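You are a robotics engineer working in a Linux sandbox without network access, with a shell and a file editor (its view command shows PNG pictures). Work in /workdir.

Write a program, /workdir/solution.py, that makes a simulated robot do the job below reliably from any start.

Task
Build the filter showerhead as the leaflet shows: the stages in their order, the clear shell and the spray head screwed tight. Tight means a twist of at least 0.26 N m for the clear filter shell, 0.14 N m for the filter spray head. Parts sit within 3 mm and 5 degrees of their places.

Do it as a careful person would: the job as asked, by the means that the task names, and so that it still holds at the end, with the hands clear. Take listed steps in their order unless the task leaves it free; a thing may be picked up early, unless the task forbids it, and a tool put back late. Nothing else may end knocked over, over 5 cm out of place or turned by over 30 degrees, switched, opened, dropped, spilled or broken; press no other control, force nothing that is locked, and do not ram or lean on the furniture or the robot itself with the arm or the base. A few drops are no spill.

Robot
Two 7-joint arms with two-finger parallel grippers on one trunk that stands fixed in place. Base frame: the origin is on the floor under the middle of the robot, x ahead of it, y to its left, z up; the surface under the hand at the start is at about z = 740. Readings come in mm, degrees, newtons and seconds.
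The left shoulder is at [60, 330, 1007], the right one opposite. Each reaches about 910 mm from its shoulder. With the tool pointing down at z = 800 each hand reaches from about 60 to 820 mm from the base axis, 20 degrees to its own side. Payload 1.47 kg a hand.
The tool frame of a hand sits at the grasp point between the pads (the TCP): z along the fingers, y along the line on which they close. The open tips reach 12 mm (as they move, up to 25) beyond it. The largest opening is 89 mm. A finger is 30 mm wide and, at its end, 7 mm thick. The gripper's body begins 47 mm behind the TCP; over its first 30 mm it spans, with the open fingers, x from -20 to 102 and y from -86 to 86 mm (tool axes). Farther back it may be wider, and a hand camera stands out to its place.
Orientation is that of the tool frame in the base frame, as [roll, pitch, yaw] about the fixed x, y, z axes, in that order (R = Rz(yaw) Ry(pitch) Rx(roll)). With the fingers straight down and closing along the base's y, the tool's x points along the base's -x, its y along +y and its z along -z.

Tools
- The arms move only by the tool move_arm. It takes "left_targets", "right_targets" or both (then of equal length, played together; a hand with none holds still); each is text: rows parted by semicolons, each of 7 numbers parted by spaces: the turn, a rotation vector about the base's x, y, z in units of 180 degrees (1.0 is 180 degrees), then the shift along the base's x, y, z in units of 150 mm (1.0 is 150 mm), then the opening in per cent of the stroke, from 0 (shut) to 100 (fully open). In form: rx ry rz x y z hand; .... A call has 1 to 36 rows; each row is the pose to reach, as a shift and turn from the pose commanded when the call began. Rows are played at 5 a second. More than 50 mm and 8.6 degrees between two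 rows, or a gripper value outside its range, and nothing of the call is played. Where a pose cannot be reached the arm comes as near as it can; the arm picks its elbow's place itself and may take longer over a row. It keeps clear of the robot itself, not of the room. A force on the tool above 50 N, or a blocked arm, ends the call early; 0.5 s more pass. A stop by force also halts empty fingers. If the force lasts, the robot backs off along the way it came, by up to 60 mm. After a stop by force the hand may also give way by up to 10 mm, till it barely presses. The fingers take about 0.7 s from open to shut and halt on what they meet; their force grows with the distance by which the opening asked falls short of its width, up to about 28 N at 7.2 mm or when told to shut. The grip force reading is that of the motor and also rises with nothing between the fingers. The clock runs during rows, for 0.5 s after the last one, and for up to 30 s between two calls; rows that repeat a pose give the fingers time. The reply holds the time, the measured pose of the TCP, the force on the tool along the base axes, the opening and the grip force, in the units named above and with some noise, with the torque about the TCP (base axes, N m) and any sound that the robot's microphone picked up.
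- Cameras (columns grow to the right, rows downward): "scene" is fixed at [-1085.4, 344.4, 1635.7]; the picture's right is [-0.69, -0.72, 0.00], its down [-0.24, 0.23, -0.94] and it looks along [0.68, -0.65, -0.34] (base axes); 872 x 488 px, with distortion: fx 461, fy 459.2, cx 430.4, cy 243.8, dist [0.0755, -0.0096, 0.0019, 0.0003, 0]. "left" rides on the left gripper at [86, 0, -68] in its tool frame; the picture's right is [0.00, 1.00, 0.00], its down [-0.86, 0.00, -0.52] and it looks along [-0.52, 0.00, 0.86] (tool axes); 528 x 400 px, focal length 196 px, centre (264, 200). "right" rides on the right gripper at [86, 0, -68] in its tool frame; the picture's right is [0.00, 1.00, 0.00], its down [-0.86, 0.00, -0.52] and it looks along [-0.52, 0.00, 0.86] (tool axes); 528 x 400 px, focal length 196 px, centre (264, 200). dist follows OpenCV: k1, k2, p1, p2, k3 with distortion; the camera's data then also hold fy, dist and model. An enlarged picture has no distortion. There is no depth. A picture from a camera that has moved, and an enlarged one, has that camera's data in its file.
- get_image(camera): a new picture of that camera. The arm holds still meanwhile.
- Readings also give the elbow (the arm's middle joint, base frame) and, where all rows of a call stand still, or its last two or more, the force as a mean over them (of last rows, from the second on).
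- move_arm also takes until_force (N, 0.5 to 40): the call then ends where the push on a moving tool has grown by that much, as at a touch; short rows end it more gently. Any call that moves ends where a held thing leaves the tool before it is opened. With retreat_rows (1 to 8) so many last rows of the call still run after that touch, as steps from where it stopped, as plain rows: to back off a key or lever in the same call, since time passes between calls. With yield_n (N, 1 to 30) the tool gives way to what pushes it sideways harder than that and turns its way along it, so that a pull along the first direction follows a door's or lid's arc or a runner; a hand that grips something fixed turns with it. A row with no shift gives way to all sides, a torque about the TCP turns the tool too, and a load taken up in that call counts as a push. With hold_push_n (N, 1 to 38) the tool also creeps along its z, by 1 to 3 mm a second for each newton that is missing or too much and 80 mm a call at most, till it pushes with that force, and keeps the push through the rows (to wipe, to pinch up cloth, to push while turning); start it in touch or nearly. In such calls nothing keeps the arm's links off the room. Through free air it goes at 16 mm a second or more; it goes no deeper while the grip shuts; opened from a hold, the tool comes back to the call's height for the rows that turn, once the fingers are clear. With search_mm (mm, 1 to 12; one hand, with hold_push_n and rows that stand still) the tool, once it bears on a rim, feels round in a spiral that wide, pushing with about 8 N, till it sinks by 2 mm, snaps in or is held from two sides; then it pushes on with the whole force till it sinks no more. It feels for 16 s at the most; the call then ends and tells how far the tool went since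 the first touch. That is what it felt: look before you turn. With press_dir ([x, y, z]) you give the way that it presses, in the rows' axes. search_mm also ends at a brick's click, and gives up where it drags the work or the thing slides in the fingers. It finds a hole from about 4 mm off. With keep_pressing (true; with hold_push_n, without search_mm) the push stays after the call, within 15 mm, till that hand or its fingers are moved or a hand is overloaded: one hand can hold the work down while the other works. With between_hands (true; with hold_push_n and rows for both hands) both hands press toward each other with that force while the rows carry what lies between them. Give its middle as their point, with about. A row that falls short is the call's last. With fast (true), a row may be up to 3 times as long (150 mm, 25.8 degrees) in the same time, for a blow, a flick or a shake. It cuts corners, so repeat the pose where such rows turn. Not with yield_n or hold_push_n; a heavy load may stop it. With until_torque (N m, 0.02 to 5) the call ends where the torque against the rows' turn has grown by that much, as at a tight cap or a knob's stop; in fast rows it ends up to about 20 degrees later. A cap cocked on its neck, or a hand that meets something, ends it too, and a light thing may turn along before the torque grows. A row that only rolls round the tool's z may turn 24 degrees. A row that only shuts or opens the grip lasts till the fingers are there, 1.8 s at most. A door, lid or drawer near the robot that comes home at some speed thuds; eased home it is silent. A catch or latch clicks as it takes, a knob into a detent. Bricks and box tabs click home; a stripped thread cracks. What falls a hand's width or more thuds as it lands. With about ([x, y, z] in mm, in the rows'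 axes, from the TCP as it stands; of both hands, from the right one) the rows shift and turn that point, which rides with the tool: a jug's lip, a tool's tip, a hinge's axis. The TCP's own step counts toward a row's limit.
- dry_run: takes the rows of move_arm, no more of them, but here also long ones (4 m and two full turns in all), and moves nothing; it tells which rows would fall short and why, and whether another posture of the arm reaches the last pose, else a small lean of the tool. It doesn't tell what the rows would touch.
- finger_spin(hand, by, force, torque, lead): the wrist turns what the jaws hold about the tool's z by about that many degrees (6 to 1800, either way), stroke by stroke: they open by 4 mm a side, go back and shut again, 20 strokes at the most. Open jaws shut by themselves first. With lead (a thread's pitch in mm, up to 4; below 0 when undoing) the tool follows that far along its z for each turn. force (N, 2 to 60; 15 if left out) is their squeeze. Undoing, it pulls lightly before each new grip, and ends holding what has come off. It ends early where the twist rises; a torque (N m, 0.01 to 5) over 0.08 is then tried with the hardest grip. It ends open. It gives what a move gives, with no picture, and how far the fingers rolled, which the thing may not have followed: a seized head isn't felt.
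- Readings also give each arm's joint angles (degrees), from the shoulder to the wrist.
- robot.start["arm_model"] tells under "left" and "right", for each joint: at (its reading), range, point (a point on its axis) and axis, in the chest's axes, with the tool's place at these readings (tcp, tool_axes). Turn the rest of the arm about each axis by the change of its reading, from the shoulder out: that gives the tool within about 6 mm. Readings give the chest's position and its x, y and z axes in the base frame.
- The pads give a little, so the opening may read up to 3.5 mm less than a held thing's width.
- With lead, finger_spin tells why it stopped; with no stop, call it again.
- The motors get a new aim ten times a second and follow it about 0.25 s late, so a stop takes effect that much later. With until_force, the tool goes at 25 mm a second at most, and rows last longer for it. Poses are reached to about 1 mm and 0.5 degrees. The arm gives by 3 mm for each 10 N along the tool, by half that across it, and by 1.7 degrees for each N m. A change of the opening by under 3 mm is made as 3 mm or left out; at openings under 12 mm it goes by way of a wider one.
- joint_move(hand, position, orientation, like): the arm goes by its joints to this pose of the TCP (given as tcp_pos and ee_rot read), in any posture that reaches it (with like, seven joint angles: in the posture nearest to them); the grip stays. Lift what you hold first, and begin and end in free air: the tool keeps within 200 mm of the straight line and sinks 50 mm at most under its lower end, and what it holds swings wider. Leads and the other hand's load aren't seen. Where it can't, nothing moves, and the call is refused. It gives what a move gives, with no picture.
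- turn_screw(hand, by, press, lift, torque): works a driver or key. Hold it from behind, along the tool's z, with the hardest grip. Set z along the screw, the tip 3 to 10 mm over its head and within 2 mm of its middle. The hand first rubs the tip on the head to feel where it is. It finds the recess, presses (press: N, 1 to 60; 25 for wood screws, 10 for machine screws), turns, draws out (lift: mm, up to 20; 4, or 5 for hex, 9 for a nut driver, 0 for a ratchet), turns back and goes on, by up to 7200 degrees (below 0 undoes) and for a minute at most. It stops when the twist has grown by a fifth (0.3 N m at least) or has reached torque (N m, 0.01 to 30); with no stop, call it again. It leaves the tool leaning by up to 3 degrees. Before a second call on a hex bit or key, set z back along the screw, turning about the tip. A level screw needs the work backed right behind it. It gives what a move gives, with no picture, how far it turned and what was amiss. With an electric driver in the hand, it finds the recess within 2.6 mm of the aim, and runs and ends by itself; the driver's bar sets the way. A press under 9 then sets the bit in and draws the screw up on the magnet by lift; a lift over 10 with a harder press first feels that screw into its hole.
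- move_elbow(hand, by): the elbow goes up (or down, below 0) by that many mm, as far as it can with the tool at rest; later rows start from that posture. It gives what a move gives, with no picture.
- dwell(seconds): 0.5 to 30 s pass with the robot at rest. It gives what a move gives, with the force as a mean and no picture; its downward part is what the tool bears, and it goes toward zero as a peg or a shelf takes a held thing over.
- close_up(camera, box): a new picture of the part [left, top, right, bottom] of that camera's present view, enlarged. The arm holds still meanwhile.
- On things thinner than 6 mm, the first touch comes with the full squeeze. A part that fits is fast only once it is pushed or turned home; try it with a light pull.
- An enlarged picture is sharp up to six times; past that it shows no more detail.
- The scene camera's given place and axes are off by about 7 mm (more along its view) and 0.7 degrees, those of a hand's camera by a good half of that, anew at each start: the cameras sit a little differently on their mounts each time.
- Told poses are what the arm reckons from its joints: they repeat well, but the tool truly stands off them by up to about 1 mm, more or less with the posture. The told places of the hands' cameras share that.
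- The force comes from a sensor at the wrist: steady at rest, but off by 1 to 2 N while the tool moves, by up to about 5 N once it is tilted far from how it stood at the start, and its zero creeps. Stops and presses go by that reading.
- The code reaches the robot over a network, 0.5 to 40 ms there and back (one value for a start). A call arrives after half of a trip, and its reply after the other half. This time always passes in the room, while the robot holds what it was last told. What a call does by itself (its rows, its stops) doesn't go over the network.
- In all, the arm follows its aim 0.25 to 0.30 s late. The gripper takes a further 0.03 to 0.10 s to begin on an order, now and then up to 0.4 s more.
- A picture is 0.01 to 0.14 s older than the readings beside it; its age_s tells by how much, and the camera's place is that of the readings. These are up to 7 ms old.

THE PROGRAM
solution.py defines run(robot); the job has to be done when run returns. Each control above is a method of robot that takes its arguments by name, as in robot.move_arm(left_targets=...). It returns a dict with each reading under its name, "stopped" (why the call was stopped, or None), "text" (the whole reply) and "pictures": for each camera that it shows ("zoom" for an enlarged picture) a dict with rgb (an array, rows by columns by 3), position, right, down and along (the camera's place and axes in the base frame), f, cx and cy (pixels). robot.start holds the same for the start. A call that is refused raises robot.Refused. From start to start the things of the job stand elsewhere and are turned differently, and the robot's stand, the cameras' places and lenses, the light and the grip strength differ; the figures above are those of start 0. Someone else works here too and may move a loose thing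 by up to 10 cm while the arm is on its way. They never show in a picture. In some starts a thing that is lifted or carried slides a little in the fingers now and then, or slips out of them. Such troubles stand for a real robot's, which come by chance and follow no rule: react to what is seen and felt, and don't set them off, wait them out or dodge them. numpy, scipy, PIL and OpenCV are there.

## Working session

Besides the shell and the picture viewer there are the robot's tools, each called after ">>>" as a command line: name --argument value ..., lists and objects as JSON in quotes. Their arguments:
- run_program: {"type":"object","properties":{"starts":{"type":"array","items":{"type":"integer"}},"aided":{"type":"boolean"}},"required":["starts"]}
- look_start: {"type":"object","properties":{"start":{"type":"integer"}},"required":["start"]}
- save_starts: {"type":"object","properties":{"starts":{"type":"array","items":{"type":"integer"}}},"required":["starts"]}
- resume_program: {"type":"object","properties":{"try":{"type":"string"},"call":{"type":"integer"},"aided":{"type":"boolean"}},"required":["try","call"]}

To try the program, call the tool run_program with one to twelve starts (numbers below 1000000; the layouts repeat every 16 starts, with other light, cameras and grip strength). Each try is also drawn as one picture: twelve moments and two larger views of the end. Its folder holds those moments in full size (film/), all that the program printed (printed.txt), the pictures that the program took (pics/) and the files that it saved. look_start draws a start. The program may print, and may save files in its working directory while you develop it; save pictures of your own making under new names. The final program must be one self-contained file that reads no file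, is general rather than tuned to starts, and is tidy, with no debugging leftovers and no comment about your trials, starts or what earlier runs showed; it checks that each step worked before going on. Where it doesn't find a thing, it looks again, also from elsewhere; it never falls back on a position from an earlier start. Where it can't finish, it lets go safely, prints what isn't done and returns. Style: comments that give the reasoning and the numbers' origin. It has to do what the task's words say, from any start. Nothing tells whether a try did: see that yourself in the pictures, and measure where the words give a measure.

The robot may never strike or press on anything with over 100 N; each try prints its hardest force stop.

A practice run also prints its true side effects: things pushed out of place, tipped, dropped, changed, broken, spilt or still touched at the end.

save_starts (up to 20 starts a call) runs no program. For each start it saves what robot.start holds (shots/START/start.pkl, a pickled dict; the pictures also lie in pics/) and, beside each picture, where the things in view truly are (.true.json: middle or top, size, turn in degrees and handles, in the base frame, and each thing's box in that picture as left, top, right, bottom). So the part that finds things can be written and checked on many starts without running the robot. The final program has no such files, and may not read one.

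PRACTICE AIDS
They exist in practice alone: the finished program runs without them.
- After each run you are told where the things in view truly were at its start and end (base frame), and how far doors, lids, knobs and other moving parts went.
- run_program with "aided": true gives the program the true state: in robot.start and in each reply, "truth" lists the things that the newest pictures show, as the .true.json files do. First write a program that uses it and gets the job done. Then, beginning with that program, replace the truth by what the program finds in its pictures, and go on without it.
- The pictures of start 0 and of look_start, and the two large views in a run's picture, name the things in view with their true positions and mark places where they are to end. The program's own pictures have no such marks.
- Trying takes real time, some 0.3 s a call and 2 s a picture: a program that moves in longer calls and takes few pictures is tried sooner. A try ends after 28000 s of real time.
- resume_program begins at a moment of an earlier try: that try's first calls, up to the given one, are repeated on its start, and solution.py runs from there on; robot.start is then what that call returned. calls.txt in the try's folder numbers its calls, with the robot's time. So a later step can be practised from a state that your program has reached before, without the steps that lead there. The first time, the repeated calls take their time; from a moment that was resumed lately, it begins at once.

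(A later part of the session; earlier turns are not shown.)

```bash
cd /workdir/dev; cat src/20_view.py
```

```text
# -------------------------------------------------------------------- shapes

class Shape:
    """A turned part. profile: (radius, height) corners, anticlockwise round its half section.
    creases: corners that show as a line even where they aren't on the silhouette.
    blind: corners (with the side that follows each) that don't show reliably.
    reversible: its outline is the same either way up."""

    def __init__(self, profile, creases=(), blind=(), reversible=False):
        self.profile, self.creases, self.blind, self.reversible = np.array(profile, float), creases, blind, reversible
        self.radius, self.height = self.profile.max(0)
        section = np.zeros((1300, 320), np.uint8)  # 0.1 mm cells, from 2 mm under the foot
        cv2.fillPoly(section, [np.round(self.profile * 10 + [0, 20]).astype(np.int32)], 1)
        self.section = cv2.erode(section, np.ones((3, 3)))
        self.clouds = {}

    def cloud(self, pose, step=3.0):
        """Points on the surface, at most step apart."""
        if step not in self.clouds:
            rings = np.concatenate([np.linspace(a, b, int(norm(b - a) / step) + 1, endpoint=False)
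                                    for a, b in zip(self.profile, np.roll(self.profile, -1, 0))])
            self.clouds[step] = np.concatenate([
                level(np.linspace(0, 360, int(2 * np.pi * r / step) + 1, endpoint=False)) * r + UP * z
                for r, z in rings if r > 0])
        return Frame(pose.foot, basis(pose.axis)).world(self.clouds[step])

    def hides(self, pose, points, eye):
        """Which of the points lie behind this part's material, seen from eye."""
        rays, size = unit(eye - points), np.hypot(self.radius, self.height / 2)
        entry = np.maximum(((pose.at(self.height / 2) - points) * rays).sum(1) - size, 0)
        steps = entry[:, None] + np.r_[np.arange(0.5, 10, 0.5), np.arange(10, 2 * size, 2.5)]
        q = points[:, None] + rays[:, None] * steps[..., None] - pose.foot
        z = q @ pose.axis
        r = np.sqrt(np.maximum((q * q).sum(-1) - z * z, 0))
        return self.section[np.clip(z * 10 + 20.5, 0, 1299).astype(int),
                            np.minimum(r * 10 + 0.5, 319).astype(int)].any(1)

    def outline(self, pose, eye, step=1.2):
        """Points and tangents of the edges seen from eye."""
        eye_z = (eye - pose.foot) @ pose.axis
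        toward = eye - pose.at(eye_z)
        sides = np.roll(self.profile, -1, 0) - self.profile
        normals = unit(sides[:, ::-1] * [1, -1])
        # A side faces the eye at the azimuth t where a cos t + b > 0.
        a = normals[:, 0] * norm(toward)
        b = normals[:, 1] * (eye_z - self.profile[:, 1]) - normals[:, 0] * self.profile[:, 0]
        rows = []  # radius, height, azimuth, then the tangent: outward, around, along
        for i, (r, z) in enumerate(self.profile):
            if i in self.blind:
                continue
            t = np.linspace(0, 2 * np.pi, int(2 * np.pi * r / step), endpoint=False)
            before, after = (a[j] * np.cos(t) + b[j] > 0 for j in (i - 1, i))
            convex = sides[i - 1, 0] * sides[i, 1] > sides[i - 1, 1] * sides[i, 0]
            shows = ((before != after) & convex) | (before & after & (i in self.creases))
            rows += [(r, z, azimuth, 0, 1, 0) for azimuth in t[shows]]
            if abs(b[i]) < abs(a[i]):
                count = int(norm(sides[i]) / step)
                rows += [(*(self.profile[i] + sides[i] * (k + 0.5) / count), way * np.arccos(-b[i] / a[i]),
                          sides[i, 0], 0, sides[i, 1]) for way in (1, -1) for k in range(count)]
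        r, z, t, outward, around, along = np.array(rows).T[..., None]
        radial = np.cos(t) * unit(toward) + np.sin(t) * np.cross(pose.axis, unit(toward))
        points = pose.foot + radial * r + pose.axis * z
        tangents = unit(radial * outward + np.cross(pose.axis, radial) * around + pose.axis * along)
        seen = ~self.hides(pose, points, eye)
        return points[seen], tangents[seen]


class Stack:
    """Parts on one axis, to be fitted as one shape. It stands on the base's foot."""

    def __init__(self, parts):
        self.parts = parts
        self.radius = max(part.shape.radius for part in parts)
        self.height = max(part.seat + part.shape.height for part in parts)

    def outline(self, pose, eye, step):
        """As a Shape's, less what the parts hide of each other."""
        placed = [(part.shape, Pose(pose.at(part.seat), pose.axis)) for part in self.parts]
        points, tangents = joined(shape.outline(at, eye, step) for shape, at in placed)
        seen = ~np.any([shape.hides(at, points, eye) for shape, at in placed], 0)
        return points[seen], tangents[seen]


# The kit's dimensions, measured on the parts in calibrated close-ups.
BASE = Shape([(0, 0), (13, 0), (13, 16), (26, 16), (29, 19.5), (29, 30), (24.9, 30), (24.9, 43.2), (24, 44),
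              (6, 44), (6, 119), (4, 122), (0, 122)], creases=(11,), blind=(1, 2))
SEAL = Shape([(25.8, 0), (28, 0), (28.9, 1), (29, 3), (28.3, 4), (25.3, 4.2)], creases=(5,), reversible=True)
SCREEN = Shape([(7.4, 0), (21.8, 0), (22.35, 0.5), (22.35, 3.4), (21.8, 4), (7.4, 4), (6.4, 2)],
               creases=(5,), blind=(0, 6), reversible=True)
STAGE = Shape([(7.8, 0), (21.7, 0), (22.5, 1), (22.5, 13), (21.7, 14), (7.8, 14), (6.4, 12.2), (6.4, 1.8)],
              creases=(5, 6), reversible=True)
SHELL = Shape([(0, 0), (26, 0), (29.5, 0), (29.5, 16), (27, 20), (27, 88), (23.5, 94.5), (10.4, 97), (10.4, 111),
               (0, 111)])
RESTRICTOR = Shape([(0, 0), (6, 0), (6.75, 1), (6.8, 17), (6, 18), (0, 18)], reversible=True)
HEAD = Shape([(0, 0), (15, 0), (15, 23), (10, 27), (10, 30), (14, 39), (29, 52.7), (29, 62.8), (27.5, 65), (26, 65),
              (0, 65)], creases=(9,))

# What has a colour of its own on the parts whose chrome mirrors the board.
BASE_BOSS = Shape([(0, 38), (24.9, 38), (24.9, 44), (0, 44)])
HEAD_FACE = Shape([(0, 64), (26, 64), (26, 65), (0, 65)])

SOCKET_FLATS = 27.6  # across the flats of the hexagonal socket in the board's block


# ------------------------------------------------------------------ pictures

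SURE = 0.5  # a fit counts if this share of its outline lies on edges; in clutter a third does so by chance


def disc(radius):
    return cv2.getStructuringElement(cv2.MORPH_ELLIPSE, (2 * int(radius) + 1,) * 2)


def tint(colours):
    """Logarithms of red over green, of blue over green and of the brightness. Light and camera
    only add to these, so they drop out of the difference between two things in one picture."""
    logs = np.log(colours + 8)
    return np.stack([logs[..., 0] - logs[..., 1], logs[..., 2] - logs[..., 1], logs.mean(-1)], -1)


# The first two numbers of tint(), less those of the brown board, as measured on the parts.
HUES = {"brown": (0, 0), "grey": (-0.18, 0.17), "red": (0.45, 0), "orange": (0.25, -0.76), "blue": (-0.52, 0.42),
        "green": (-0.65, -0.3)}


class View:
    """A picture of a hand's camera, with the camera's place corrected by the calibration."""

    def __init__(self, picture, arm):
        self.rgb = picture["rgb"].astype(np.float32)
        self.focal, self.middle = picture["f"], np.array([picture["cx"], picture["cy"]])
        self.told = Frame(picture["position"] - arm.offset,
                          np.array([picture["right"], picture["down"], picture["along"]]).T)
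        self.hand, self.opening, self.brown = arm.hand, arm.opening, arm.brown
        self.things = []
        self.remount(arm.mount_error)

    def among(self, things):
        """This view, with the parts (and their poses) that may hide others in it."""
        other = copy.copy(self)
        other.things = things
        return other

    def remount(self, error):
        """error: the camera's shift and turn on its mount, in its own axes."""
        self.eye, self.axes = self.told.world(error[:3]), self.told.axes @ turn(error[3:])

    def project(self, points):
        q = (points - self.eye) @ self.axes
        return self.middle + self.focal * q[..., :2] / np.maximum(q[..., 2:], 1)

    def grain(self, point):
        """The millimetres that one pixel covers at the point."""
        return (point - self.eye) @ self.axes[:, 2] / self.focal

    def pixels(self, places, reach=0):
        """Interpolated colours at an array of (column, row); given a reach, the lightest within so many pixels."""
        q = (places - 0.5).astype(np.float32).reshape(-1, places.shape[-2], 2)
        rgb = cv2.dilate(self.rgb, disc(reach)) if reach else self.rgb
        return cv2.remap(rgb, q, None, cv2.INTER_LINEAR, borderMode=cv2.BORDER_REPLICATE).reshape(*places.shape[:-1], 3)

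    def colours(self, points, reach=0):
        return self.pixels(self.project(points), reach)

    def hues(self):
        """The nearest of the HUES for each pixel, and its brightness over the board's."""
        tints = tint(cv2.GaussianBlur(self.rgb, (0, 0), 0.7)) - self.brown
        return np.array([*HUES])[norm(tints[..., None, :2] - [*HUES.values()]).argmin(-1)], tints[..., 2]

    def likeness(self, part):
        """1 in the pixels that have the part's colour, else 0."""
        hues, brightness = self.hues()
        return np.float32((hues == part.hue) & (part.brightness[0] < brightness) & (brightness < part.brightness[1]))

    def on_level(self, place, height):
        """The point at this height that shows at a place in the picture."""
        ray = self.axes @ np.r_[(place - self.middle) / self.focal, 1]
        return self.eye + ray * (height - self.eye[2]) / min(ray[2], -0.05)

    def covers(self, points):
        places = self.project(points)
        return ((places > 4) & (places < np.array(self.rgb.shape[1::-1]) - 4)).all(-1)

    def unhidden(self, points):
        """Which points aren't behind one of the things."""
        seen = np.ones(points.shape[:-1], bool)
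        for part, pose in self.things:
            passing = norm(np.cross(pose.at(part.shape.height / 2) - self.eye, unit(points - self.eye)))
            if (passing < 70).any():  # no part reaches farther from its middle
                seen &= ~part.shape.hides(pose, points, self.eye)
        return seen

    def shows(self, points):
        """Which points are inside the picture, and neither behind the camera's own hand nor behind a thing."""
        return self.covers(points) & ~behind_hand(self.hand, self.opening, self.eye, points) & self.unhidden(points)

    def silhouette(self, shape, pose):
        """1 in the pixels that the part would fill, 0 in the others."""
        points = shape.cloud(pose, 1.5)
        columns, rows = self.project(points[self.covers(points) & self.unhidden(points)]).astype(int).T
        mask = np.zeros(self.rgb.shape[:2], np.uint8)
        mask[rows, columns] = 1
        return cv2.morphologyEx(mask, cv2.MORPH_CLOSE, disc(1 + 1.5 / self.grain(pose.foot)))

    def outline(self, shape, pose, step):
        """Points and tangents of those of the part's edges that the picture should show."""
        points, tangents = shape.outline(pose, self.eye, step)
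        seen = self.shows(points)
        return points[seen], tangents[seen]

    def clearness(self, shape, pose, shifts, blur):
        """How clearly the part's outline shows, give or take blur (mm), at each shift of the pose."""
        points, tangents = self.outline(shape, pose, max(shape.radius / 10, blur))
        if len(points) <= 10:
            return np.full(len(shifts), -1.0)
        across, places = unit(np.cross(tangents, points - self.eye)), points + shifts[:, None]
        # Speckles differ in all directions, an edge only across itself.
        return (self.contrast(places, across * blur) - 0.5 * self.contrast(places, tangents * blur)).mean(1)

    def contrast(self, points, across):
        """0 to 1: how clearly the colour changes between points - across and points + across.
        Dividing by the root of the brightness evens out the sensor's grain."""
        a, b = self.colours(points + across), self.colours(points - across)
        step = norm(a - b) / np.sqrt((a + b).mean(-1) / 2 + 10)
        return step / (step + 1.5)

    def edges(self, points, tangents, reach):
        """Seeks the edge within reach (mm) of each point of an outline. Returns the directions
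        across the outline, how far along them the edge lies, and a weight for its clearness."""
        across = unit(np.cross(tangents, points - self.eye))
        places = self.project(points)
        along = unit(self.project(points + tangents * 0.01) - places)
        normal = along[:, ::-1] * [-1, 1]
        scale = ((self.project(points + across * 0.01) - places) * normal).sum(1) * 100
        width = int(np.ceil(reach * np.median(abs(scale)))) + 3
        k = np.arange(-width, width + 1)
        line = places[:, None] + normal[:, None] * k[:, None]
        colours = sum(self.pixels(line + along[:, None] * j) for j in range(-2, 3)) / 5
        slope = norm(gaussian_filter1d(colours, 1.0, axis=1, order=1))
        clear = slope / np.sqrt(gaussian_filter1d(colours.mean(2), 3, axis=1) + 10)
        peak = np.pad((slope[:, 1:-1] >= slope[:, :-2]) & (slope[:, 1:-1] > slope[:, 2:]), ((0, 0), (1, 1)))
        merit = peak * clear / (clear + 0.5) * np.exp(-(k / scale[:, None] / reach) ** 2)
        i, j = np.arange(len(points)), np.clip(merit.argmax(1), 1, 2 * width - 1)
        a, b, c = slope[i, j - 1], slope[i, j], slope[i, j + 1]
        found = merit.max(1) > 0
        offsets = found * (k[j] + 0.5 * (a - c) / np.minimum(a - 2 * b + c, -1e-6)) / scale
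        return across, offsets, found * clear[i, j] ** 2 / (clear[i, j] ** 2 + 0.25 ** 2)


def clearest(poses):
    return max(poses, key=lambda pose: pose.quality)


def ranked(poses, shifts, merits):
    found = [Pose(pose.foot + shifts[merit.argmax()], pose.axis, merit.max()) for pose, merit in zip(poses, merits)]
    return sorted(found, key=lambda pose: -pose.quality)


def search(shape, view, poses, shifts, blur=0.8):
    """Each pose at that of the shifts where its outline shows most clearly, the clearest first."""
    return ranked(poses, shifts, [view.clearness(shape, pose, shifts, blur) for pose in poses])


def triangulate(shape, views, poses, span, blur):
    """As search, for shifts up to span in all three directions and for several pictures together."""
    shifts, merits = cube(span, blur), 0
    for view in views:  # only the part of a shift that lies across the line of sight shows
        across = basis(unit(poses[0].at(shape.height / 2) - view.eye))[:, :2]
        cells, index = np.unique(np.round(shifts @ across / blur), axis=0, return_inverse=True)
        seen = np.array([view.clearness(shape, pose, cells @ across.T * blur, blur) for pose in poses])
        merits = merits + seen[:, index.ravel()]
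    return ranked(poses, shifts, merits)


def fit(shape, views, pose, slack, tilt):
    """Moves the pose till the part's outline lies on the pictures' edges. slack (mm along the base's axes)
    and tilt (degrees) say how far off the given pose may be.
    The result's quality is the share of the outline that lies on an edge."""
    start, middle, grain = pose, shape.height / 2, max(view.grain(pose.foot) for view in views)
    stiffness = 1 / np.r_[slack, [tilt] * 3]
    for reach in np.maximum([2.0, 1.4, 1.0, 0.7, 0.5, 0.5], 2.5 * grain):
        outlines = [view.outline(shape, pose, min(1.2, shape.radius / 12)) for view in views]
        if min(len(points) for points, _ in outlines) < 20:
            return Pose(pose.foot, pose.axis)
        points, across, offsets, weights = joined((outline[0], *view.edges(*outline, reach))
                                                  for view, outline in zip(views, outlines))
        slopes = np.c_[across, np.radians(np.cross(points - pose.at(middle), across))]
        moved = np.r_[pose.at(middle) - start.at(middle), swing(start.axis, pose.axis)]
        change = np.zeros(6)
        for _ in range(5):  # Cauchy weights: edges of shadows and neighbours lose their pull
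            w = weights / (1 + ((offsets - slopes @ change) / (reach / 4)) ** 2) / 0.6 ** 2
            change = np.linalg.solve(slopes.T * w @ slopes + np.diag(stiffness ** 2),
                                     slopes.T * w @ offsets - stiffness ** 2 * moved)
        axis = turn(change[3:]) @ pose.axis
        on_edge = abs(offsets - slopes @ change) < max(0.25, 0.8 * grain)
        pose = Pose(pose.at(middle) + change[:3] - axis * middle, axis, (weights * on_edge).mean())
    return pose


def find_freely(shape, views, point, span):
    """The pose of a part that may lean any way, with its middle within span (mm) of the point.
    It takes pictures from several sides. The search goes from coarse to fine."""
    middle, blur, steepest = shape.height / 2, np.clip(shape.radius / 6, 2.5, 5), 90 if shape.reversible else 180
    step = np.degrees(2.5 * blur / max(middle, shape.radius))  # one of the tried outlines then lies within about blur
    axes = [axis for tilt in np.linspace(0, steepest, int(steepest / step) + 2) for axis in attitudes(tilt, step)]
    poses = triangulate(shape, views, [Pose(point - axis * middle, axis) for axis in axes], span, blur)
    fits = []
    for pose in poses[:6]:
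        for share in (0.5, 0.25):
            tilts = grid(step * share, step * share, *basis(pose.axis).T[:2])
            near = [pose.turned(by, pose.at(middle)) for by in tilts]
            pose = triangulate(shape, views, near, 3.01 * blur * share, blur * share)[0]
        fits.append(fit(shape, views, pose, (3, 3, 3), 4))
    log('   free', *fits)  #DEV
    return clearest(fits)


def find_held(part, view, expected):
    """The pose of the part in the camera's own hand: it may have slid along the pads or pivoted between them."""
    shape, (x, y, z), poses = part.shape, view.hand.axes.T, []
    # It slides downward: along the fingers as it is lifted, along its axis once it is upright, or in between.
    ways = unit(np.linspace(-expected.axis, z, 1 + int(angle(-expected.axis, z) / 34)))
    for slid in [expected] + [expected.shifted(way * by) for way in ways for by in range(20, part.slide + 1, 20)]:
        pivot = slid.at(np.clip((view.hand.origin - slid.foot) @ slid.axis, 0, shape.height))
        poses += [slid.turned(y * by, pivot) for by in range(-21, 22, 3)]
    unmoved = fit(shape, [view], expected, (1, 1, 1), 1.5)
    fits = [fit(shape, [view], pose, (3, 3, 3), 3) for pose in search(shape, view, poses, grid(10, 1, x, z))[:4]]
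    # One view hardly tells a tilt from a shift along the line of sight, so the smaller change is preferred.
    pose = max([unmoved] + fits, key=lambda p: p.quality + 0.08 * (p is unmoved) - 0.01 * angle(p.axis, expected.axis))  #DEV
    log('HOLD', part.name, expected, '->', pose, versus(part, pose), '|', unmoved, *fits)  #DEV
    return max([unmoved] + fits, key=lambda p: p.quality + 0.08 * (p is unmoved) - 0.01 * angle(p.axis, expected.axis))


def find_frame(views, outline, guess, span, swivel, steps):
    """Where a big thing stands, within span (mm) and swivel (degrees) of the guess; None if it doesn't show.
    outline: points of its edge in its own frame, the directions to the edge's lighter side, the colour channel
    in which that side is lighter, and the share of it that has to show. steps: those of the search, coarse to fine."""
    points, normals, channel, share = outline
    for step in steps:
        shifts, best = grid(span, step), None
        turns = int(np.ceil(np.radians(swivel) * norm(points).max() / step))
        for yaw in np.linspace(-swivel, swivel, 2 * turns + 1):
            frame, rise, seen = guess.turned(UP * yaw, guess.origin), [], []
            for view in views:
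                light, dark = (frame.world(points + normals * by) + shifts[:, None] for by in (2, -max(step, 2)))
                reach = 0.7 * step / view.grain(guess.origin)  # a thin light line mustn't fall between two steps
                seen.append(view.covers(light))
                rise.append(np.log((view.colours(light, reach) + 8) / (view.colours(dark) + 8))[..., channel])
            rise, seen = np.hstack(rise), np.hstack(seen)
            merit = (np.tanh(2 * rise) * seen).sum(1)
            i = merit.argmax()
            if best is None or merit[i] > best[0]:
                best = merit[i], frame.shifted(shifts[i]), rise[i][seen[i]]
        guess, span, swivel = best[1], 1.6 * step, 2 * swivel / turns
    log('   frame', guess.origin, round(bearing(guess.axes[:, 0]), 2), len(best[2]), (best[2] > 0.15).mean().round(2))  #DEV
    return guess if (best[2] > 0.15).sum() > share * max(len(best[2]), len(points)) else None


def rectangle(middle, u, v, half_u, half_v):
    """Points along a rectangle's sides, short of the corners, and their outward normals."""
    t = np.linspace(-0.9, 0.9, 16)[:, None]
    sides = [(way * a * half_a + t * b * half_b, way * a + 0 * t) for way in (1, -1)
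             for a, b, half_a, half_b in ((u, v, half_u, half_v), (v, u, half_v, half_u))]
    points, normals = joined(sides)
    return middle + points, normals


def hexagon(yaw, flats, count=10):
    """Points along a level hexagon's sides (a corner lies at yaw), and their outward normals."""
    normals = np.repeat(level(yaw + 30 + 60 * np.arange(6)), count, 0)
    along = np.tile(np.linspace(-0.23, 0.23, count) * flats, 6)[:, None]
    return normals * flats / 2 + np.cross(UP, normals) * along, normals


def find_socket(view, guess, yaw, span):
    """The middle of the empty socket's rim, sought within span of guess; None where it doesn't show.
    Its size in the picture tells how far away it is."""
    points, normals = hexagon(yaw, SOCKET_FLATS, 6)
    places = guess + grid(span, 0.6)
    outside, inside = (np.log(view.colours(places[:, None] + points + normals * way).mean(2) + 10)
                       for way in (0.9, -0.9))
    middle, flats = places[np.clip(outside - inside, -0.2, 0.2).mean(1).argmax()], SOCKET_FLATS
    for reach in np.maximum([1.2, 0.8, 0.5], 2 * view.grain(middle)):
        points, normals = hexagon(yaw, flats)
        across, offsets, weights = view.edges(middle + points, np.cross(UP, normals), reach)
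        slopes = np.c_[across[:, :2], np.radians(np.cross(points, across)[:, 2]), (across * normals).sum(1) / 2]
        change = np.zeros(4)
        for _ in range(5):
            w = weights / (1 + ((offsets - slopes @ change) / (reach / 5)) ** 2)
            change = np.linalg.solve(slopes.T * w @ slopes + 1e-3 * np.eye(4), slopes.T * w @ offsets)
        middle, yaw, flats = middle + [*change[:2], 0], yaw + change[2], flats + change[3]
    on_edge = (abs(offsets - slopes @ change) < reach / 3) & (weights > 0.3) & view.shows(middle + points)
    return view.eye + (middle - view.eye) * SOCKET_FLATS / flats if on_edge.mean() > 0.7 else None


def trace_seal(seal, sights, seat):
    """The pose of the seal round the base. sights: views, each with how far off it shows the base.
    Each tells how high the red band runs on the side that faces it; it takes two for a full quality."""
    heights, rows = np.arange(-5, 24, 0.25), [np.zeros(4)]
    for view, drift in sights:
        red = view.likeness(seal)
        for spoke in level(bearing(view.eye - seat.foot) + np.arange(-50, 51, 10)) * 27.1:
            points = seat.at(heights[:, None] + 2) + spoke + drift
            band = view.shows(points).all() and red[tuple(view.project(points).astype(int).T[::-1])]
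            if np.sum(band) > 8:
                rows.append([*spoke[:2], 1, heights @ band / band.sum()])
    *slope, height = np.linalg.lstsq(np.array(rows)[:, :3], np.array(rows)[:, 3], rcond=None)[0]
    drift = sum(drift for _, drift in sights) / max(len(sights), 1)
    return Pose(seat.at(height) + drift * np.array([1, 1, 0]), UP - [*slope, 0], (len(rows) - 3) / 20)


def wrong_way_round(view, restrictor):
    """Whether the picture belies this pose of the restrictor. Its outline is the same either way round,
    but only its top has holes. Glare may make them as light as the rest, but never green."""
    end = restrictor if (view.eye - restrictor.foot) @ restrictor.axis > 0 else restrictor.reversed(RESTRICTOR.height)
    face, points = Frame(end.at(RESTRICTOR.height), basis(end.axis)), grid(4, 0.2)
    least, usual = np.percentile(view.colours(face.world(points[norm(points) < 4])) @ [-1, 2, -1], [8, 50])
    log('     holes', least, usual, angle(view.eye - face.origin, end.axis))  #DEV
    return angle(view.eye - face.origin, end.axis) < 72 and (least < 0.55 * usual) != (end is restrictor)


def find_flat(view, base):
    """The direction that a flat of the base's hexagonal foot faces. The flange hides the foot,
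    but the six rows of holes in the tube stand over its flats."""
    directions = level(90 + np.arange(-48, 48, 0.5)) @ basis(base.axis, view.eye - base.foot).T
    points = base.at(np.arange(50, 108, 0.25)[:, None])[:, None] + directions * 6
    brightness = tint(view.colours(points))[view.covers(points).all(1), :, 2]
    holes = np.maximum(gaussian_filter1d(brightness, 10, axis=0) - brightness, 0).mean(0)
    return directions[30:-30][gaussian_filter1d(holes, 14)[30:-30].argmax()]
```

```bash
cd /workdir/dev; cat src/40_table.py src/35_parts.py
```

```text
# ----------------------------------------------------------------- the table

# The board's frame lies in the middle of its top. Its blocks, as middle, half sizes and top:
# the board itself, the socket's block, the seal's two rails and three pegs.
BLOCKS = np.array([(0, 0, 160, 265, 0), (25, 0, 36, 36, 16), (-85, 109, 31, 2.5, 7), (-85, 141, 31, 2.5, 7),
                   (-85, 215, 10, 10, 8), (-85, -215, 10, 10, 8), (100, 125, 10, 10, 8)])
TABLE_TOP = -8.0  # the board is 8 mm thick
STRAY = 250  # mm beyond the board up to which parts are sought; the arms reach no farther
SOCKET = np.array([25, 0, 16.0])  # the middle of its rim
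SEATED = 2  # mm over its seat up to which a part counts as in its place; the task allows 3
BORDER = *rectangle(0, AHEAD, LEFT, 156.2, 261.2), 1, 0.7  # the inner edge of the board's white border

# The leaflet measures 420 by 300 mm and leans back by 30 degrees; its frame lies on the table, 5 mm under its edge.
SHEET_UP = turn(LEFT * 30) @ UP
SHEET_MIDDLE = SHEET_UP * 155
SHEET = *rectangle(SHEET_MIDDLE, LEFT, SHEET_UP, -210, -150), 2, 0.4  # negative sizes: the light side is inside
STAGE_PANELS = ((-80, 233), (-161, 233), (161, 145), (81, 145))  # the new part in steps 4 to 7: leftward, upward
# The stages' printed tint(), less the paper's.
PRINTED = {"cotton": (0, 0, -0.3), "copper": (0.4, -0.57, -0.8), "carbon": (0, 0, -1.3), "mineral": (-0.5, 0.35, -0.7)}



class Table:
    """What is known of the things on the table."""

    def __init__(self, board):
        self.board = board
        self.leaflet = None
        self.loose = {}  # part: pose
        self.built = []  # the parts that are in their places
        self.fast = set()  # the parts that the hand has felt come home
        self.refuted = collections.defaultdict(list)  # part: poses that a closer look has belied

    def supposing(self, built, moved):
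        """The table as it would be with these parts built, and with others moved (to None: taken away)."""
        other = copy.copy(self)
        other.built = built
        other.loose = {part: pose for part, pose in {**self.loose, **moved}.items() if pose and part not in built}
        return other

    def seat(self, part):
        return Pose(self.board.world(SOCKET * [1, 1, 0] + UP * part.seat))

    def top(self):
        """The height of the highest point of what is built, or of the empty socket's rim."""
        return self.board.origin[2] + max([SOCKET[2]] + [part.seat + part.shape.height for part in self.built])

    def things(self, *without):
        placed = {**self.loose, **{part: self.seat(part) for part in self.built}}
        return [(part, pose) for part, pose in placed.items() if part not in without]

    def under(self, part):
        """What is built, if a loose part lies on that; else nothing."""
        return self.built if norm((self.loose[part].foot - self.seat(part).foot)[:2]) < 20 else []

    def ground(self, points):
        """The height of the table, or of the board and its blocks, under each point."""
        over = (abs(self.board.local(points)[..., None, :2] - BLOCKS[:, :2]) <= BLOCKS[:, 2:4]).all(-1)
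        return self.board.origin[2] + np.where(over, BLOCKS[:, 4], TABLE_TOP).max(-1)

    def set_down(self, shape, pose):
        """The pose, raised or lowered till the part just touches the ground."""
        points = shape.cloud(pose)
        return pose.shifted(UP * (self.ground(points) - points[:, 2]).max())

    def room(self, part, spots):
        """How far these spots are from the other things, the blocks, the work and the leaflet.
        The higher a thing is, the less its distance counts."""
        local = self.board.local(spots)[:, :2]
        blocks = norm(np.maximum(abs(local[:, None] - BLOCKS[1:, :2]) - BLOCKS[1:, 2:4], 0)).min(1)
        others = [norm((spots - pose.at(other.shape.height / 2))[:, :2]) for other, pose in self.things(part)]
        return np.min([2.2 * blocks, 0.6 * norm(local - SOCKET[:2]), -self.leaflet.local(spots)[:, 0], *others], 0)

    def free_places(self, part, tilt):
        """Poses with this tilt in which the part rests at the roomiest spot of either half of the board."""
        spots = grid(195, 5, AHEAD * 0.45)
        room = self.room(part, self.board.world(spots))
        spots = [self.board.world(spots[(room * (side * spots[:, 1] > 0)).argmax()]) for side in (1, -1)]
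        return [self.set_down(part.shape, Pose(spot - axis * part.shape.height / 2, axis))
                for spot in spots for axis in attitudes(tilt, 45)]

    def resting(self, shape, pose):
        """How a part may rest about here: level on any ground within 6 mm, or, where it
        overhangs a step, tipped any way that brings its middle lower than it was on the step."""
        middle = shape.height / 2
        heights = {round(self.set_down(shape, pose.shifted(by)).foot[2], 1) for by in grid(6, 6)}
        tipped = [self.set_down(shape, pose.turned(level(way) * tilt, pose.at(middle)).shifted(level(way - 90) * 4))
                  for way in range(0, 360, 30) for tilt in (8, 16, 24)]
        return ([pose.shifted(UP * (height - pose.foot[2])) for height in heights],
                [p for p in tipped if p.at(middle)[2] < max(heights) + pose.axis[2] * middle - 0.5])

    def examine(self, part, view, rough):
        """The exact pose of a loose part, from a close picture and a rough pose."""
        shape, view, middle = part.shape, view.among(self.things(part)), part.shape.height / 2
        step = np.degrees(3 / max(middle, shape.radius))  # this turn moves its ends by 3 mm
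        lying = abs(rough.axis[2]) < 0.7
        if lying:
            ends = [rough] if shape.reversible else [rough, rough.reversed(shape.height)]
            starts = [pose for end in ends for pose in search(
                shape, view, [end.turned(UP * step * k, end.at(middle)) for k in range(-4, 5)], grid(16, 2), 1.5)[:1]]
        else:
            starts = [rough.turned(swing(rough.axis, UP * np.sign(rough.axis[2])), rough.at(middle))]
        flat, tipped = ([rough], []) if angle(rough.axis, UP) < 4 else ([], [rough])  # a shadow may mislead the search
        for start in starts:
            levels, tips = self.resting(shape, start)
            flat += search(shape, view, levels, grid(9, 1.1))[:2]
            tipped += search(shape, view, tips, grid(9, 1.1))[:2]
        flat = [fit(shape, [view], pose, (3, 3, 0.5), 0.7 * step if lying else 0.1) for pose in flat]
        tipped = [fit(shape, [view], pose, (3, 3, 1), 3) for pose in tipped]
        # A free tilt always fits a little better, so it has to fit clearly better.
        return max(flat + tipped, key=lambda pose: pose.quality + 0.06 * (pose in flat))

    def drift(self, view, before):
        """How far from its noted place a close picture shows what is built; None if it doesn't show.
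        before: more parts that may be in front of it, with their poses."""
        stack, seat, view = Stack(self.built), self.seat(self.built[0]), view.among({**self.loose, **before}.items())
        pose = fit(stack, [view], search(stack, view, [seat], grid(6, 0.75))[0], (2, 2, 0.4), 0.3)
        middle = self.built[-1].seat / 2 + 44  # about the middle of its widest parts, where the fit is best
        log('LOCATE', pose.at(middle) - seat.at(middle), pose, versus(self.built[0], pose))  #DEV
        return pose.at(middle) - seat.at(middle) if pose.quality > 0.8 * SURE else None

    def on_stack(self, part, views):
        """The pose in which the last picture shows the part on what is built; None if it doesn't."""
        seat, shape = self.seat(part), part.shape
        if shape is SEAL:  # the flange under it has nearly the same outline, and the seal may sit steeply cocked
            sights = [(view, self.drift(view, {part: seat})) for view in views]
            pose = trace_seal(part, [(view, drift) for view, drift in sights if drift is not None], seat)
            log('STACK', part.name, pose.foot - seat.foot, pose, versus(part, pose))  #DEV
            return pose if pose.quality > SURE else None
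        drift = self.supposing(self.built + [part], {}).drift(views[-1], {}) if views[1:] else None
        if drift is not None:  # where the first look has failed, the board may have been nudged
            self.board, seat = self.board.shifted(drift * [1, 1, 0]), seat.shifted(drift * [1, 1, 0])
        view = views[-1].among(self.things())
        poses = [seat.shifted(UP * z) for z in np.arange(0, self.top() - seat.foot[2] + 2)]
        starts = search(shape, view, poses, grid(1, 1))[:3]
        pose = clearest(fit(shape, [view], start, (0.3, 0.3, 3), 1.5) for start in starts)
        inside = view.silhouette(part.coloured, pose) > 0
        coloured = shape is SHELL or view.likeness(part)[inside].sum() > 0.4 * inside.sum()  # the shell is clear
        log('STACK', part.name, pose.foot - seat.foot, pose, versus(part, pose), coloured)  #DEV
        return pose if coloured and pose.quality > SURE and pose.foot[2] > seat.foot[2] - 2.5 else None

    def seated(self, part, pose):
        """A part that has been felt home gets the benefit of the millimetre and degree by which a look may err.
        One that merely drops into place needn't have been felt, if it shows clearly."""
        felt = part in self.fast
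        return (pose.foot[2] - self.seat(part).foot[2] < SEATED + felt and angle(pose.axis, UP) < 4 + felt
                and (felt or pose.quality > SURE + 0.15 and not part.thread and part.shape is not SEAL))

    def brown(self, view):
        """The board's tint in a picture of the table."""
        points = self.board.world(grid(250, 12, AHEAD * 0.6))
        return np.median(tint(view.colours(points))[view.shows(points)], 0)

    def appearance(self, part, axis, view):
        """The shape by which the part shows in a picture of the table, and how much like it each pixel is."""
        like = view.likeness(part)
        if not part.mirrors(axis):
            return part.coloured, like
        # Chrome has no colour of its own, but unlike shadows and edges its gleams vary in every direction.
        size = 3 + int(4 / self.grain(view))
        gleams = cv2.cornerMinEigenVal(np.float32(view.hues()[1]), size)
        gleams = np.float32(gleams > max(0.025 ** 2, 6 * np.percentile(gleams, 40)))  # well over the sensor's grain
        return part.shape, np.maximum(like, 0.7 * cv2.erode(cv2.dilate(gleams, disc(size)), disc(1.5 * size)))

    def grain(self, view):
        return view.grain(view.on_level(view.middle, self.board.origin[2]))

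    def still_there(self, part, view):
        """Whether a picture of the table shows the part where it was last seen."""
        pose, grain = self.loose[part], self.grain(view)
        shape, like = self.appearance(part, pose.axis, view)
        merit, by = match(like, view.silhouette(shape, pose), 2 + 5 / grain, 8)
        if merit: log('   still', part.name, round(merit, 2), round(norm(by) * grain, 1))  #DEV
        return merit > 0.3 and norm(by) * grain < 4

    def spot(self, part, view, tilt):
        """Rough poses with this tilt in which the part would account for a patch in a picture of the table."""
        axes, middle, grain = attitudes(tilt, 10), part.shape.height / 2, self.grain(view)
        shape, like = self.appearance(part, axes[0], view)
        # Where other things are known to show, a colour says little either way.
        if self.leaflet:
            cv2.fillConvexPoly(like, cv2.convexHull(view.project(self.leaflet.world(SHEET[0])).astype(np.int32)), 0.4)
        for other, pose in self.things(part):
            like[view.silhouette(other.shape, pose) > 0] *= 0.3
        size = part.shape.radius / grain
        patches = cv2.GaussianBlur(like, (0, 0), 0.75 * size) - cv2.GaussianBlur(like, (0, 0), 1.5 * size)
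        # The table's wood is brown like the board, unlike the floor and the robot beyond its edge.
        on_table = cv2.GaussianBlur(np.float32(view.hues()[0] == "brown"), (0, 0), 35 / grain) > 0.25
        rows, columns = np.nonzero((patches == cv2.dilate(patches, disc(size))) & (patches > 0.015) & on_table)
        seeds, reach = np.c_[columns, rows][np.argsort(-patches[rows, columns])], BLOCKS[0, 2:4] + STRAY
        seeds = [seed for seed in seeds
                 if (abs(self.board.local(view.on_level(seed, self.board.origin[2]))[:2]) < reach).all()]
        found = []
        for seed in seeds[:8]:
            matches = []
            for axis in axes:
                pose = self.set_down(part.shape, Pose(view.on_level(seed, self.board.origin[2]) - axis * middle, axis))
                patch = shape.cloud(pose).mean(0)
                pose = pose.shifted(view.on_level(seed, patch[2]) - patch)
                merit, by = match(like, view.silhouette(shape, pose), 2 + 5 / grain, int(size) + 2)
                place = view.on_level(view.project(pose.at(middle)) + by, pose.at(middle)[2])
                matches.append(Pose(place - axis * middle, axis, merit))
            found.append(clearest(matches))
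        return [pose for pose in found if pose.quality > 0.3 and view.shows(shape.cloud(pose)).mean() > 0.8]


def read_leaflet(view, leaflet):
    """The stages' names in the order of the leaflet's steps 4 to 7; None if they don't all show clearly.
    Each of these panels shows the new stage in full colour, with bare paper on both sides of it."""
    misfits = []
    for u, v in STAGE_PANELS:
        patch = LEFT * u + SHEET_UP * v + grid(6, 1, LEFT * 2, SHEET_UP)
        stage, paper = (np.median(tint(view.colours(leaflet.world(points))), 0)
                        for points in (patch, np.r_[patch + LEFT * 32, patch - LEFT * 32]))
        misfits.append({name: norm(stage - paper - colour) for name, colour in PRINTED.items()})
    worst, order = min((max(panel[name] for panel, name in zip(misfits, order)), order)
                       for order in itertools.permutations(PRINTED))
    log('   panels', round(worst, 2), order, *[np.array([*m.values()]) for m in misfits])  #DEV
    return order if worst < 0.3 else None  # a third of the least difference between two of the colours


def match(like, silhouette, band, reach):
    """How much more like there is inside the silhouette than in a band round it, at the best
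    shift within reach, and that shift. All in pixels."""
    if not silhouette.any():
        return 0.0, np.zeros(2)
    around = cv2.dilate(silhouette, disc(band)) - cv2.dilate(silhouette, disc(1))
    x, y, width, height = cv2.boundingRect(around | silhouette)
    weights = (silhouette / silhouette.sum() - around / around.sum())[y:y + height, x:x + width]
    window = np.pad(like, reach, "edge")[y:y + height + 2 * reach, x:x + width + 2 * reach]
    _, merit, _, place = cv2.minMaxLoc(cv2.matchTemplate(window, weights.astype(np.float32), cv2.TM_CCORR))
    return merit, np.array(place) - reach


# ----------------------------------------------------------------- the parts

def hold(lean, point, height):
    """A way to hold a part, as its pose in the tool frame: it is upright while the hand leans so,
    and its axis passes through the point at this height over its foot."""
    axis = UP @ tool(0, lean)
    return Pose(np.array(point) - axis * height, axis)


def by_tips(width, lowest, leans):
    """Holds in which the pads reach down to this height over the part's foot. The more the
    hand leans, the nearer to the pads' low corner the part sits, so that they still overlap it."""
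    return [hold(lean, (x, 0, tip(width)), lowest + (16 - abs(x)) * np.sin(np.radians(abs(lean))))
            for lean, x in zip(leans, np.clip(np.array(leans) / 2.2, -15, 15))]


def by_wall(depth, lean):
    """Holds of the soft seal, which would fold in a grip across it. The pads' corners pinch its wall
    (26.8 mm from its axis) and reach depth below its middle; a whole edge would pull it straight."""
    t = np.radians(-lean)
    return [hold(lean, (depth / np.sin(t) / 2 - 16, side, tip(4) - depth / np.cos(t) / 2), 2) for side in (26.8, -26.8)]


class Part:
    """A part of the kit.
    width: what the opening reads while it is held.
    seat: the height of its foot over the base's foot, once it is in its place.
    fall: how far above its seat it may be let go, where the hand can't reach deeper and the tube guides it.
    hue, brightness: its colour (see HUES), and the range of tint()'s third number less the board's.
    speckle: the range of its pattern's strength (see looks_right).
    coloured: the piece of it that has this colour.
    tilts: the angles from upright at which its axis can rest, from the one it is laid out with to the most awkward.
    waist: the height at which it is held for moving it from one of these to another.
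    drop: how far above the ground it may then be let go.
    slide: how far it can slide in the fingers and still be held, if that is more than the usual clearance."""
    hue, brightness, speckle, tilts, thread = "grey", (-0.3, 9), (0, 9), (0,), None
    waist = fall = drop = slide = 0

    def __init__(self, name, shape, width, holds, **traits):
        self.name, self.shape, self.coloured, self.width, self.holds = name, shape, shape, width, holds
        vars(self).update(traits)

    def moving_holds(self):
        """Its usual holds, and holds from every direction: by the pads' middle,
        or near one of their corners for when the ground is close."""
        places = ((0, min(10, self.shape.radius / 2)), (-11, 4), (11, 4)) if self.waist else ()
        points = [(x, 0, tip(self.width) - depth) for x, depth in places]
        return self.holds + [hold(lean, point, self.waist) for point in points for lean in range(-165, 180, 15)]

    def mirrors(self, axis):
        """Whether it lies so that mostly its chrome shows."""
        return self.coloured is not self.shape and axis[2] < 0.9

    def looks_right(self, view, pose):
        """Whether a close picture shows its colour at this pose, and its pattern: only the dark
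        holes tell a steel screen from the cotton stage. For chrome, the outline has to do."""
        millimetre = 1 / view.grain(pose.foot)
        inside = cv2.erode(view.silhouette(self.coloured, pose), disc(millimetre)) > 0
        if self.mirrors(pose.axis) or not inside.any():
            return self.mirrors(pose.axis)
        brightness = tint(view.rgb)[..., 2]
        dark, light = np.percentile((brightness - cv2.GaussianBlur(brightness, (0, 0), millimetre))[inside], [20, 80])
        log('     like', view.likeness(self)[inside].mean().round(2), 'speckle', (light - dark).round(3))  #DEV
        return view.likeness(self)[inside].mean() > 0.5 and self.speckle[0] <= light - dark < self.speckle[1]


# lead: mm a turn. length: mm from the first touch to the seat. tight: the twist that the task asks for.
Thread = collections.namedtuple("Thread", "lead length tight")
LEANS = (0, -15, 15, -30, 30)
STAGES = {"cotton": dict(speckle=(0, 0.18)), "copper": dict(hue="orange", brightness=(-9, 9)),
          "carbon": dict(brightness=(-9, 0.15)), "mineral": dict(hue="blue", brightness=(-9, 9))}


def kit(stages):
    """The parts in the leaflet's order, given that of the four stages. Their seats follow from their heights."""
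    def screen(name, seat):
        holds = by_tips(44.7, -2.5, LEANS) + by_tips(44.7, 0, LEANS)  # the latter are for a screen that is off its peg
        return Part(name, SCREEN, 44.7, holds, seat=seat, fall=14, speckle=(0.18, 9))

    # The leaning hand lets the tube pass between palm and camera. The shallow holds are for a seal off its rails.
    seal_holds = by_wall(5.5, -48) + by_wall(5.5, -35) + by_wall(2.2, -48)
    # From above for turning the shell; from the side for taking it as it lies and standing it up.
    shell_holds = [hold(lean, 0 * UP, 80) for lean in LEANS] + [
        hold(lean, 0 * UP, 60 if lean < 0 else 76) for lean in (-80, -70, 80, -60, 70, 60)]
    restrictor_holds = by_tips(13.4, 10, LEANS + (-45, 45)) + [  # the latter are for a restrictor that lies on its side
        hold(lean, (16 * np.sign(lean), 0, tip(13.4) - 4), 10) for lean in (-85, -90, 85, 90)]
    return [
        Part("base", BASE, 12, [hold(lean, 0 * UP, 90) for lean in LEANS], seat=0, speckle=(0, 0.08),
             coloured=BASE_BOSS, tilts=(0, 52, 104.5), waist=75, slide=40),
        Part("seal", SEAL, 4, seal_holds, seat=30, fall=20, hue="red", brightness=(-9, 9)),
        screen("lower screen", 44),
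        *(Part(name + " stage", STAGE, 44.9, by_tips(44.9, 3, LEANS), seat=48 + 14 * k, fall=14, tilts=(0, 90), waist=7,
               **STAGES[name]) for k, name in enumerate(stages)),
        screen("upper screen", 104),
        Part("shell", SHELL, 54, shell_holds, seat=34, speckle=(0, 0.08), tilts=(91, 0), waist=55, slide=20,
             thread=Thread(3.0, 9, 0.26)),
        Part("restrictor", RESTRICTOR, 13.4, restrictor_holds, seat=138, hue="green", brightness=(-9, 9),
             tilts=(0, 90, 180), waist=5, drop=6),
        Part("spray head", HEAD, 57.6, [hold(lean, UP * 6, 58) for lean in LEANS], seat=136, speckle=(0.07, 0.3),
             coloured=HEAD_FACE, tilts=(0, 75, 180), waist=57, thread=Thread(1.8, 7, 0.14))]
```

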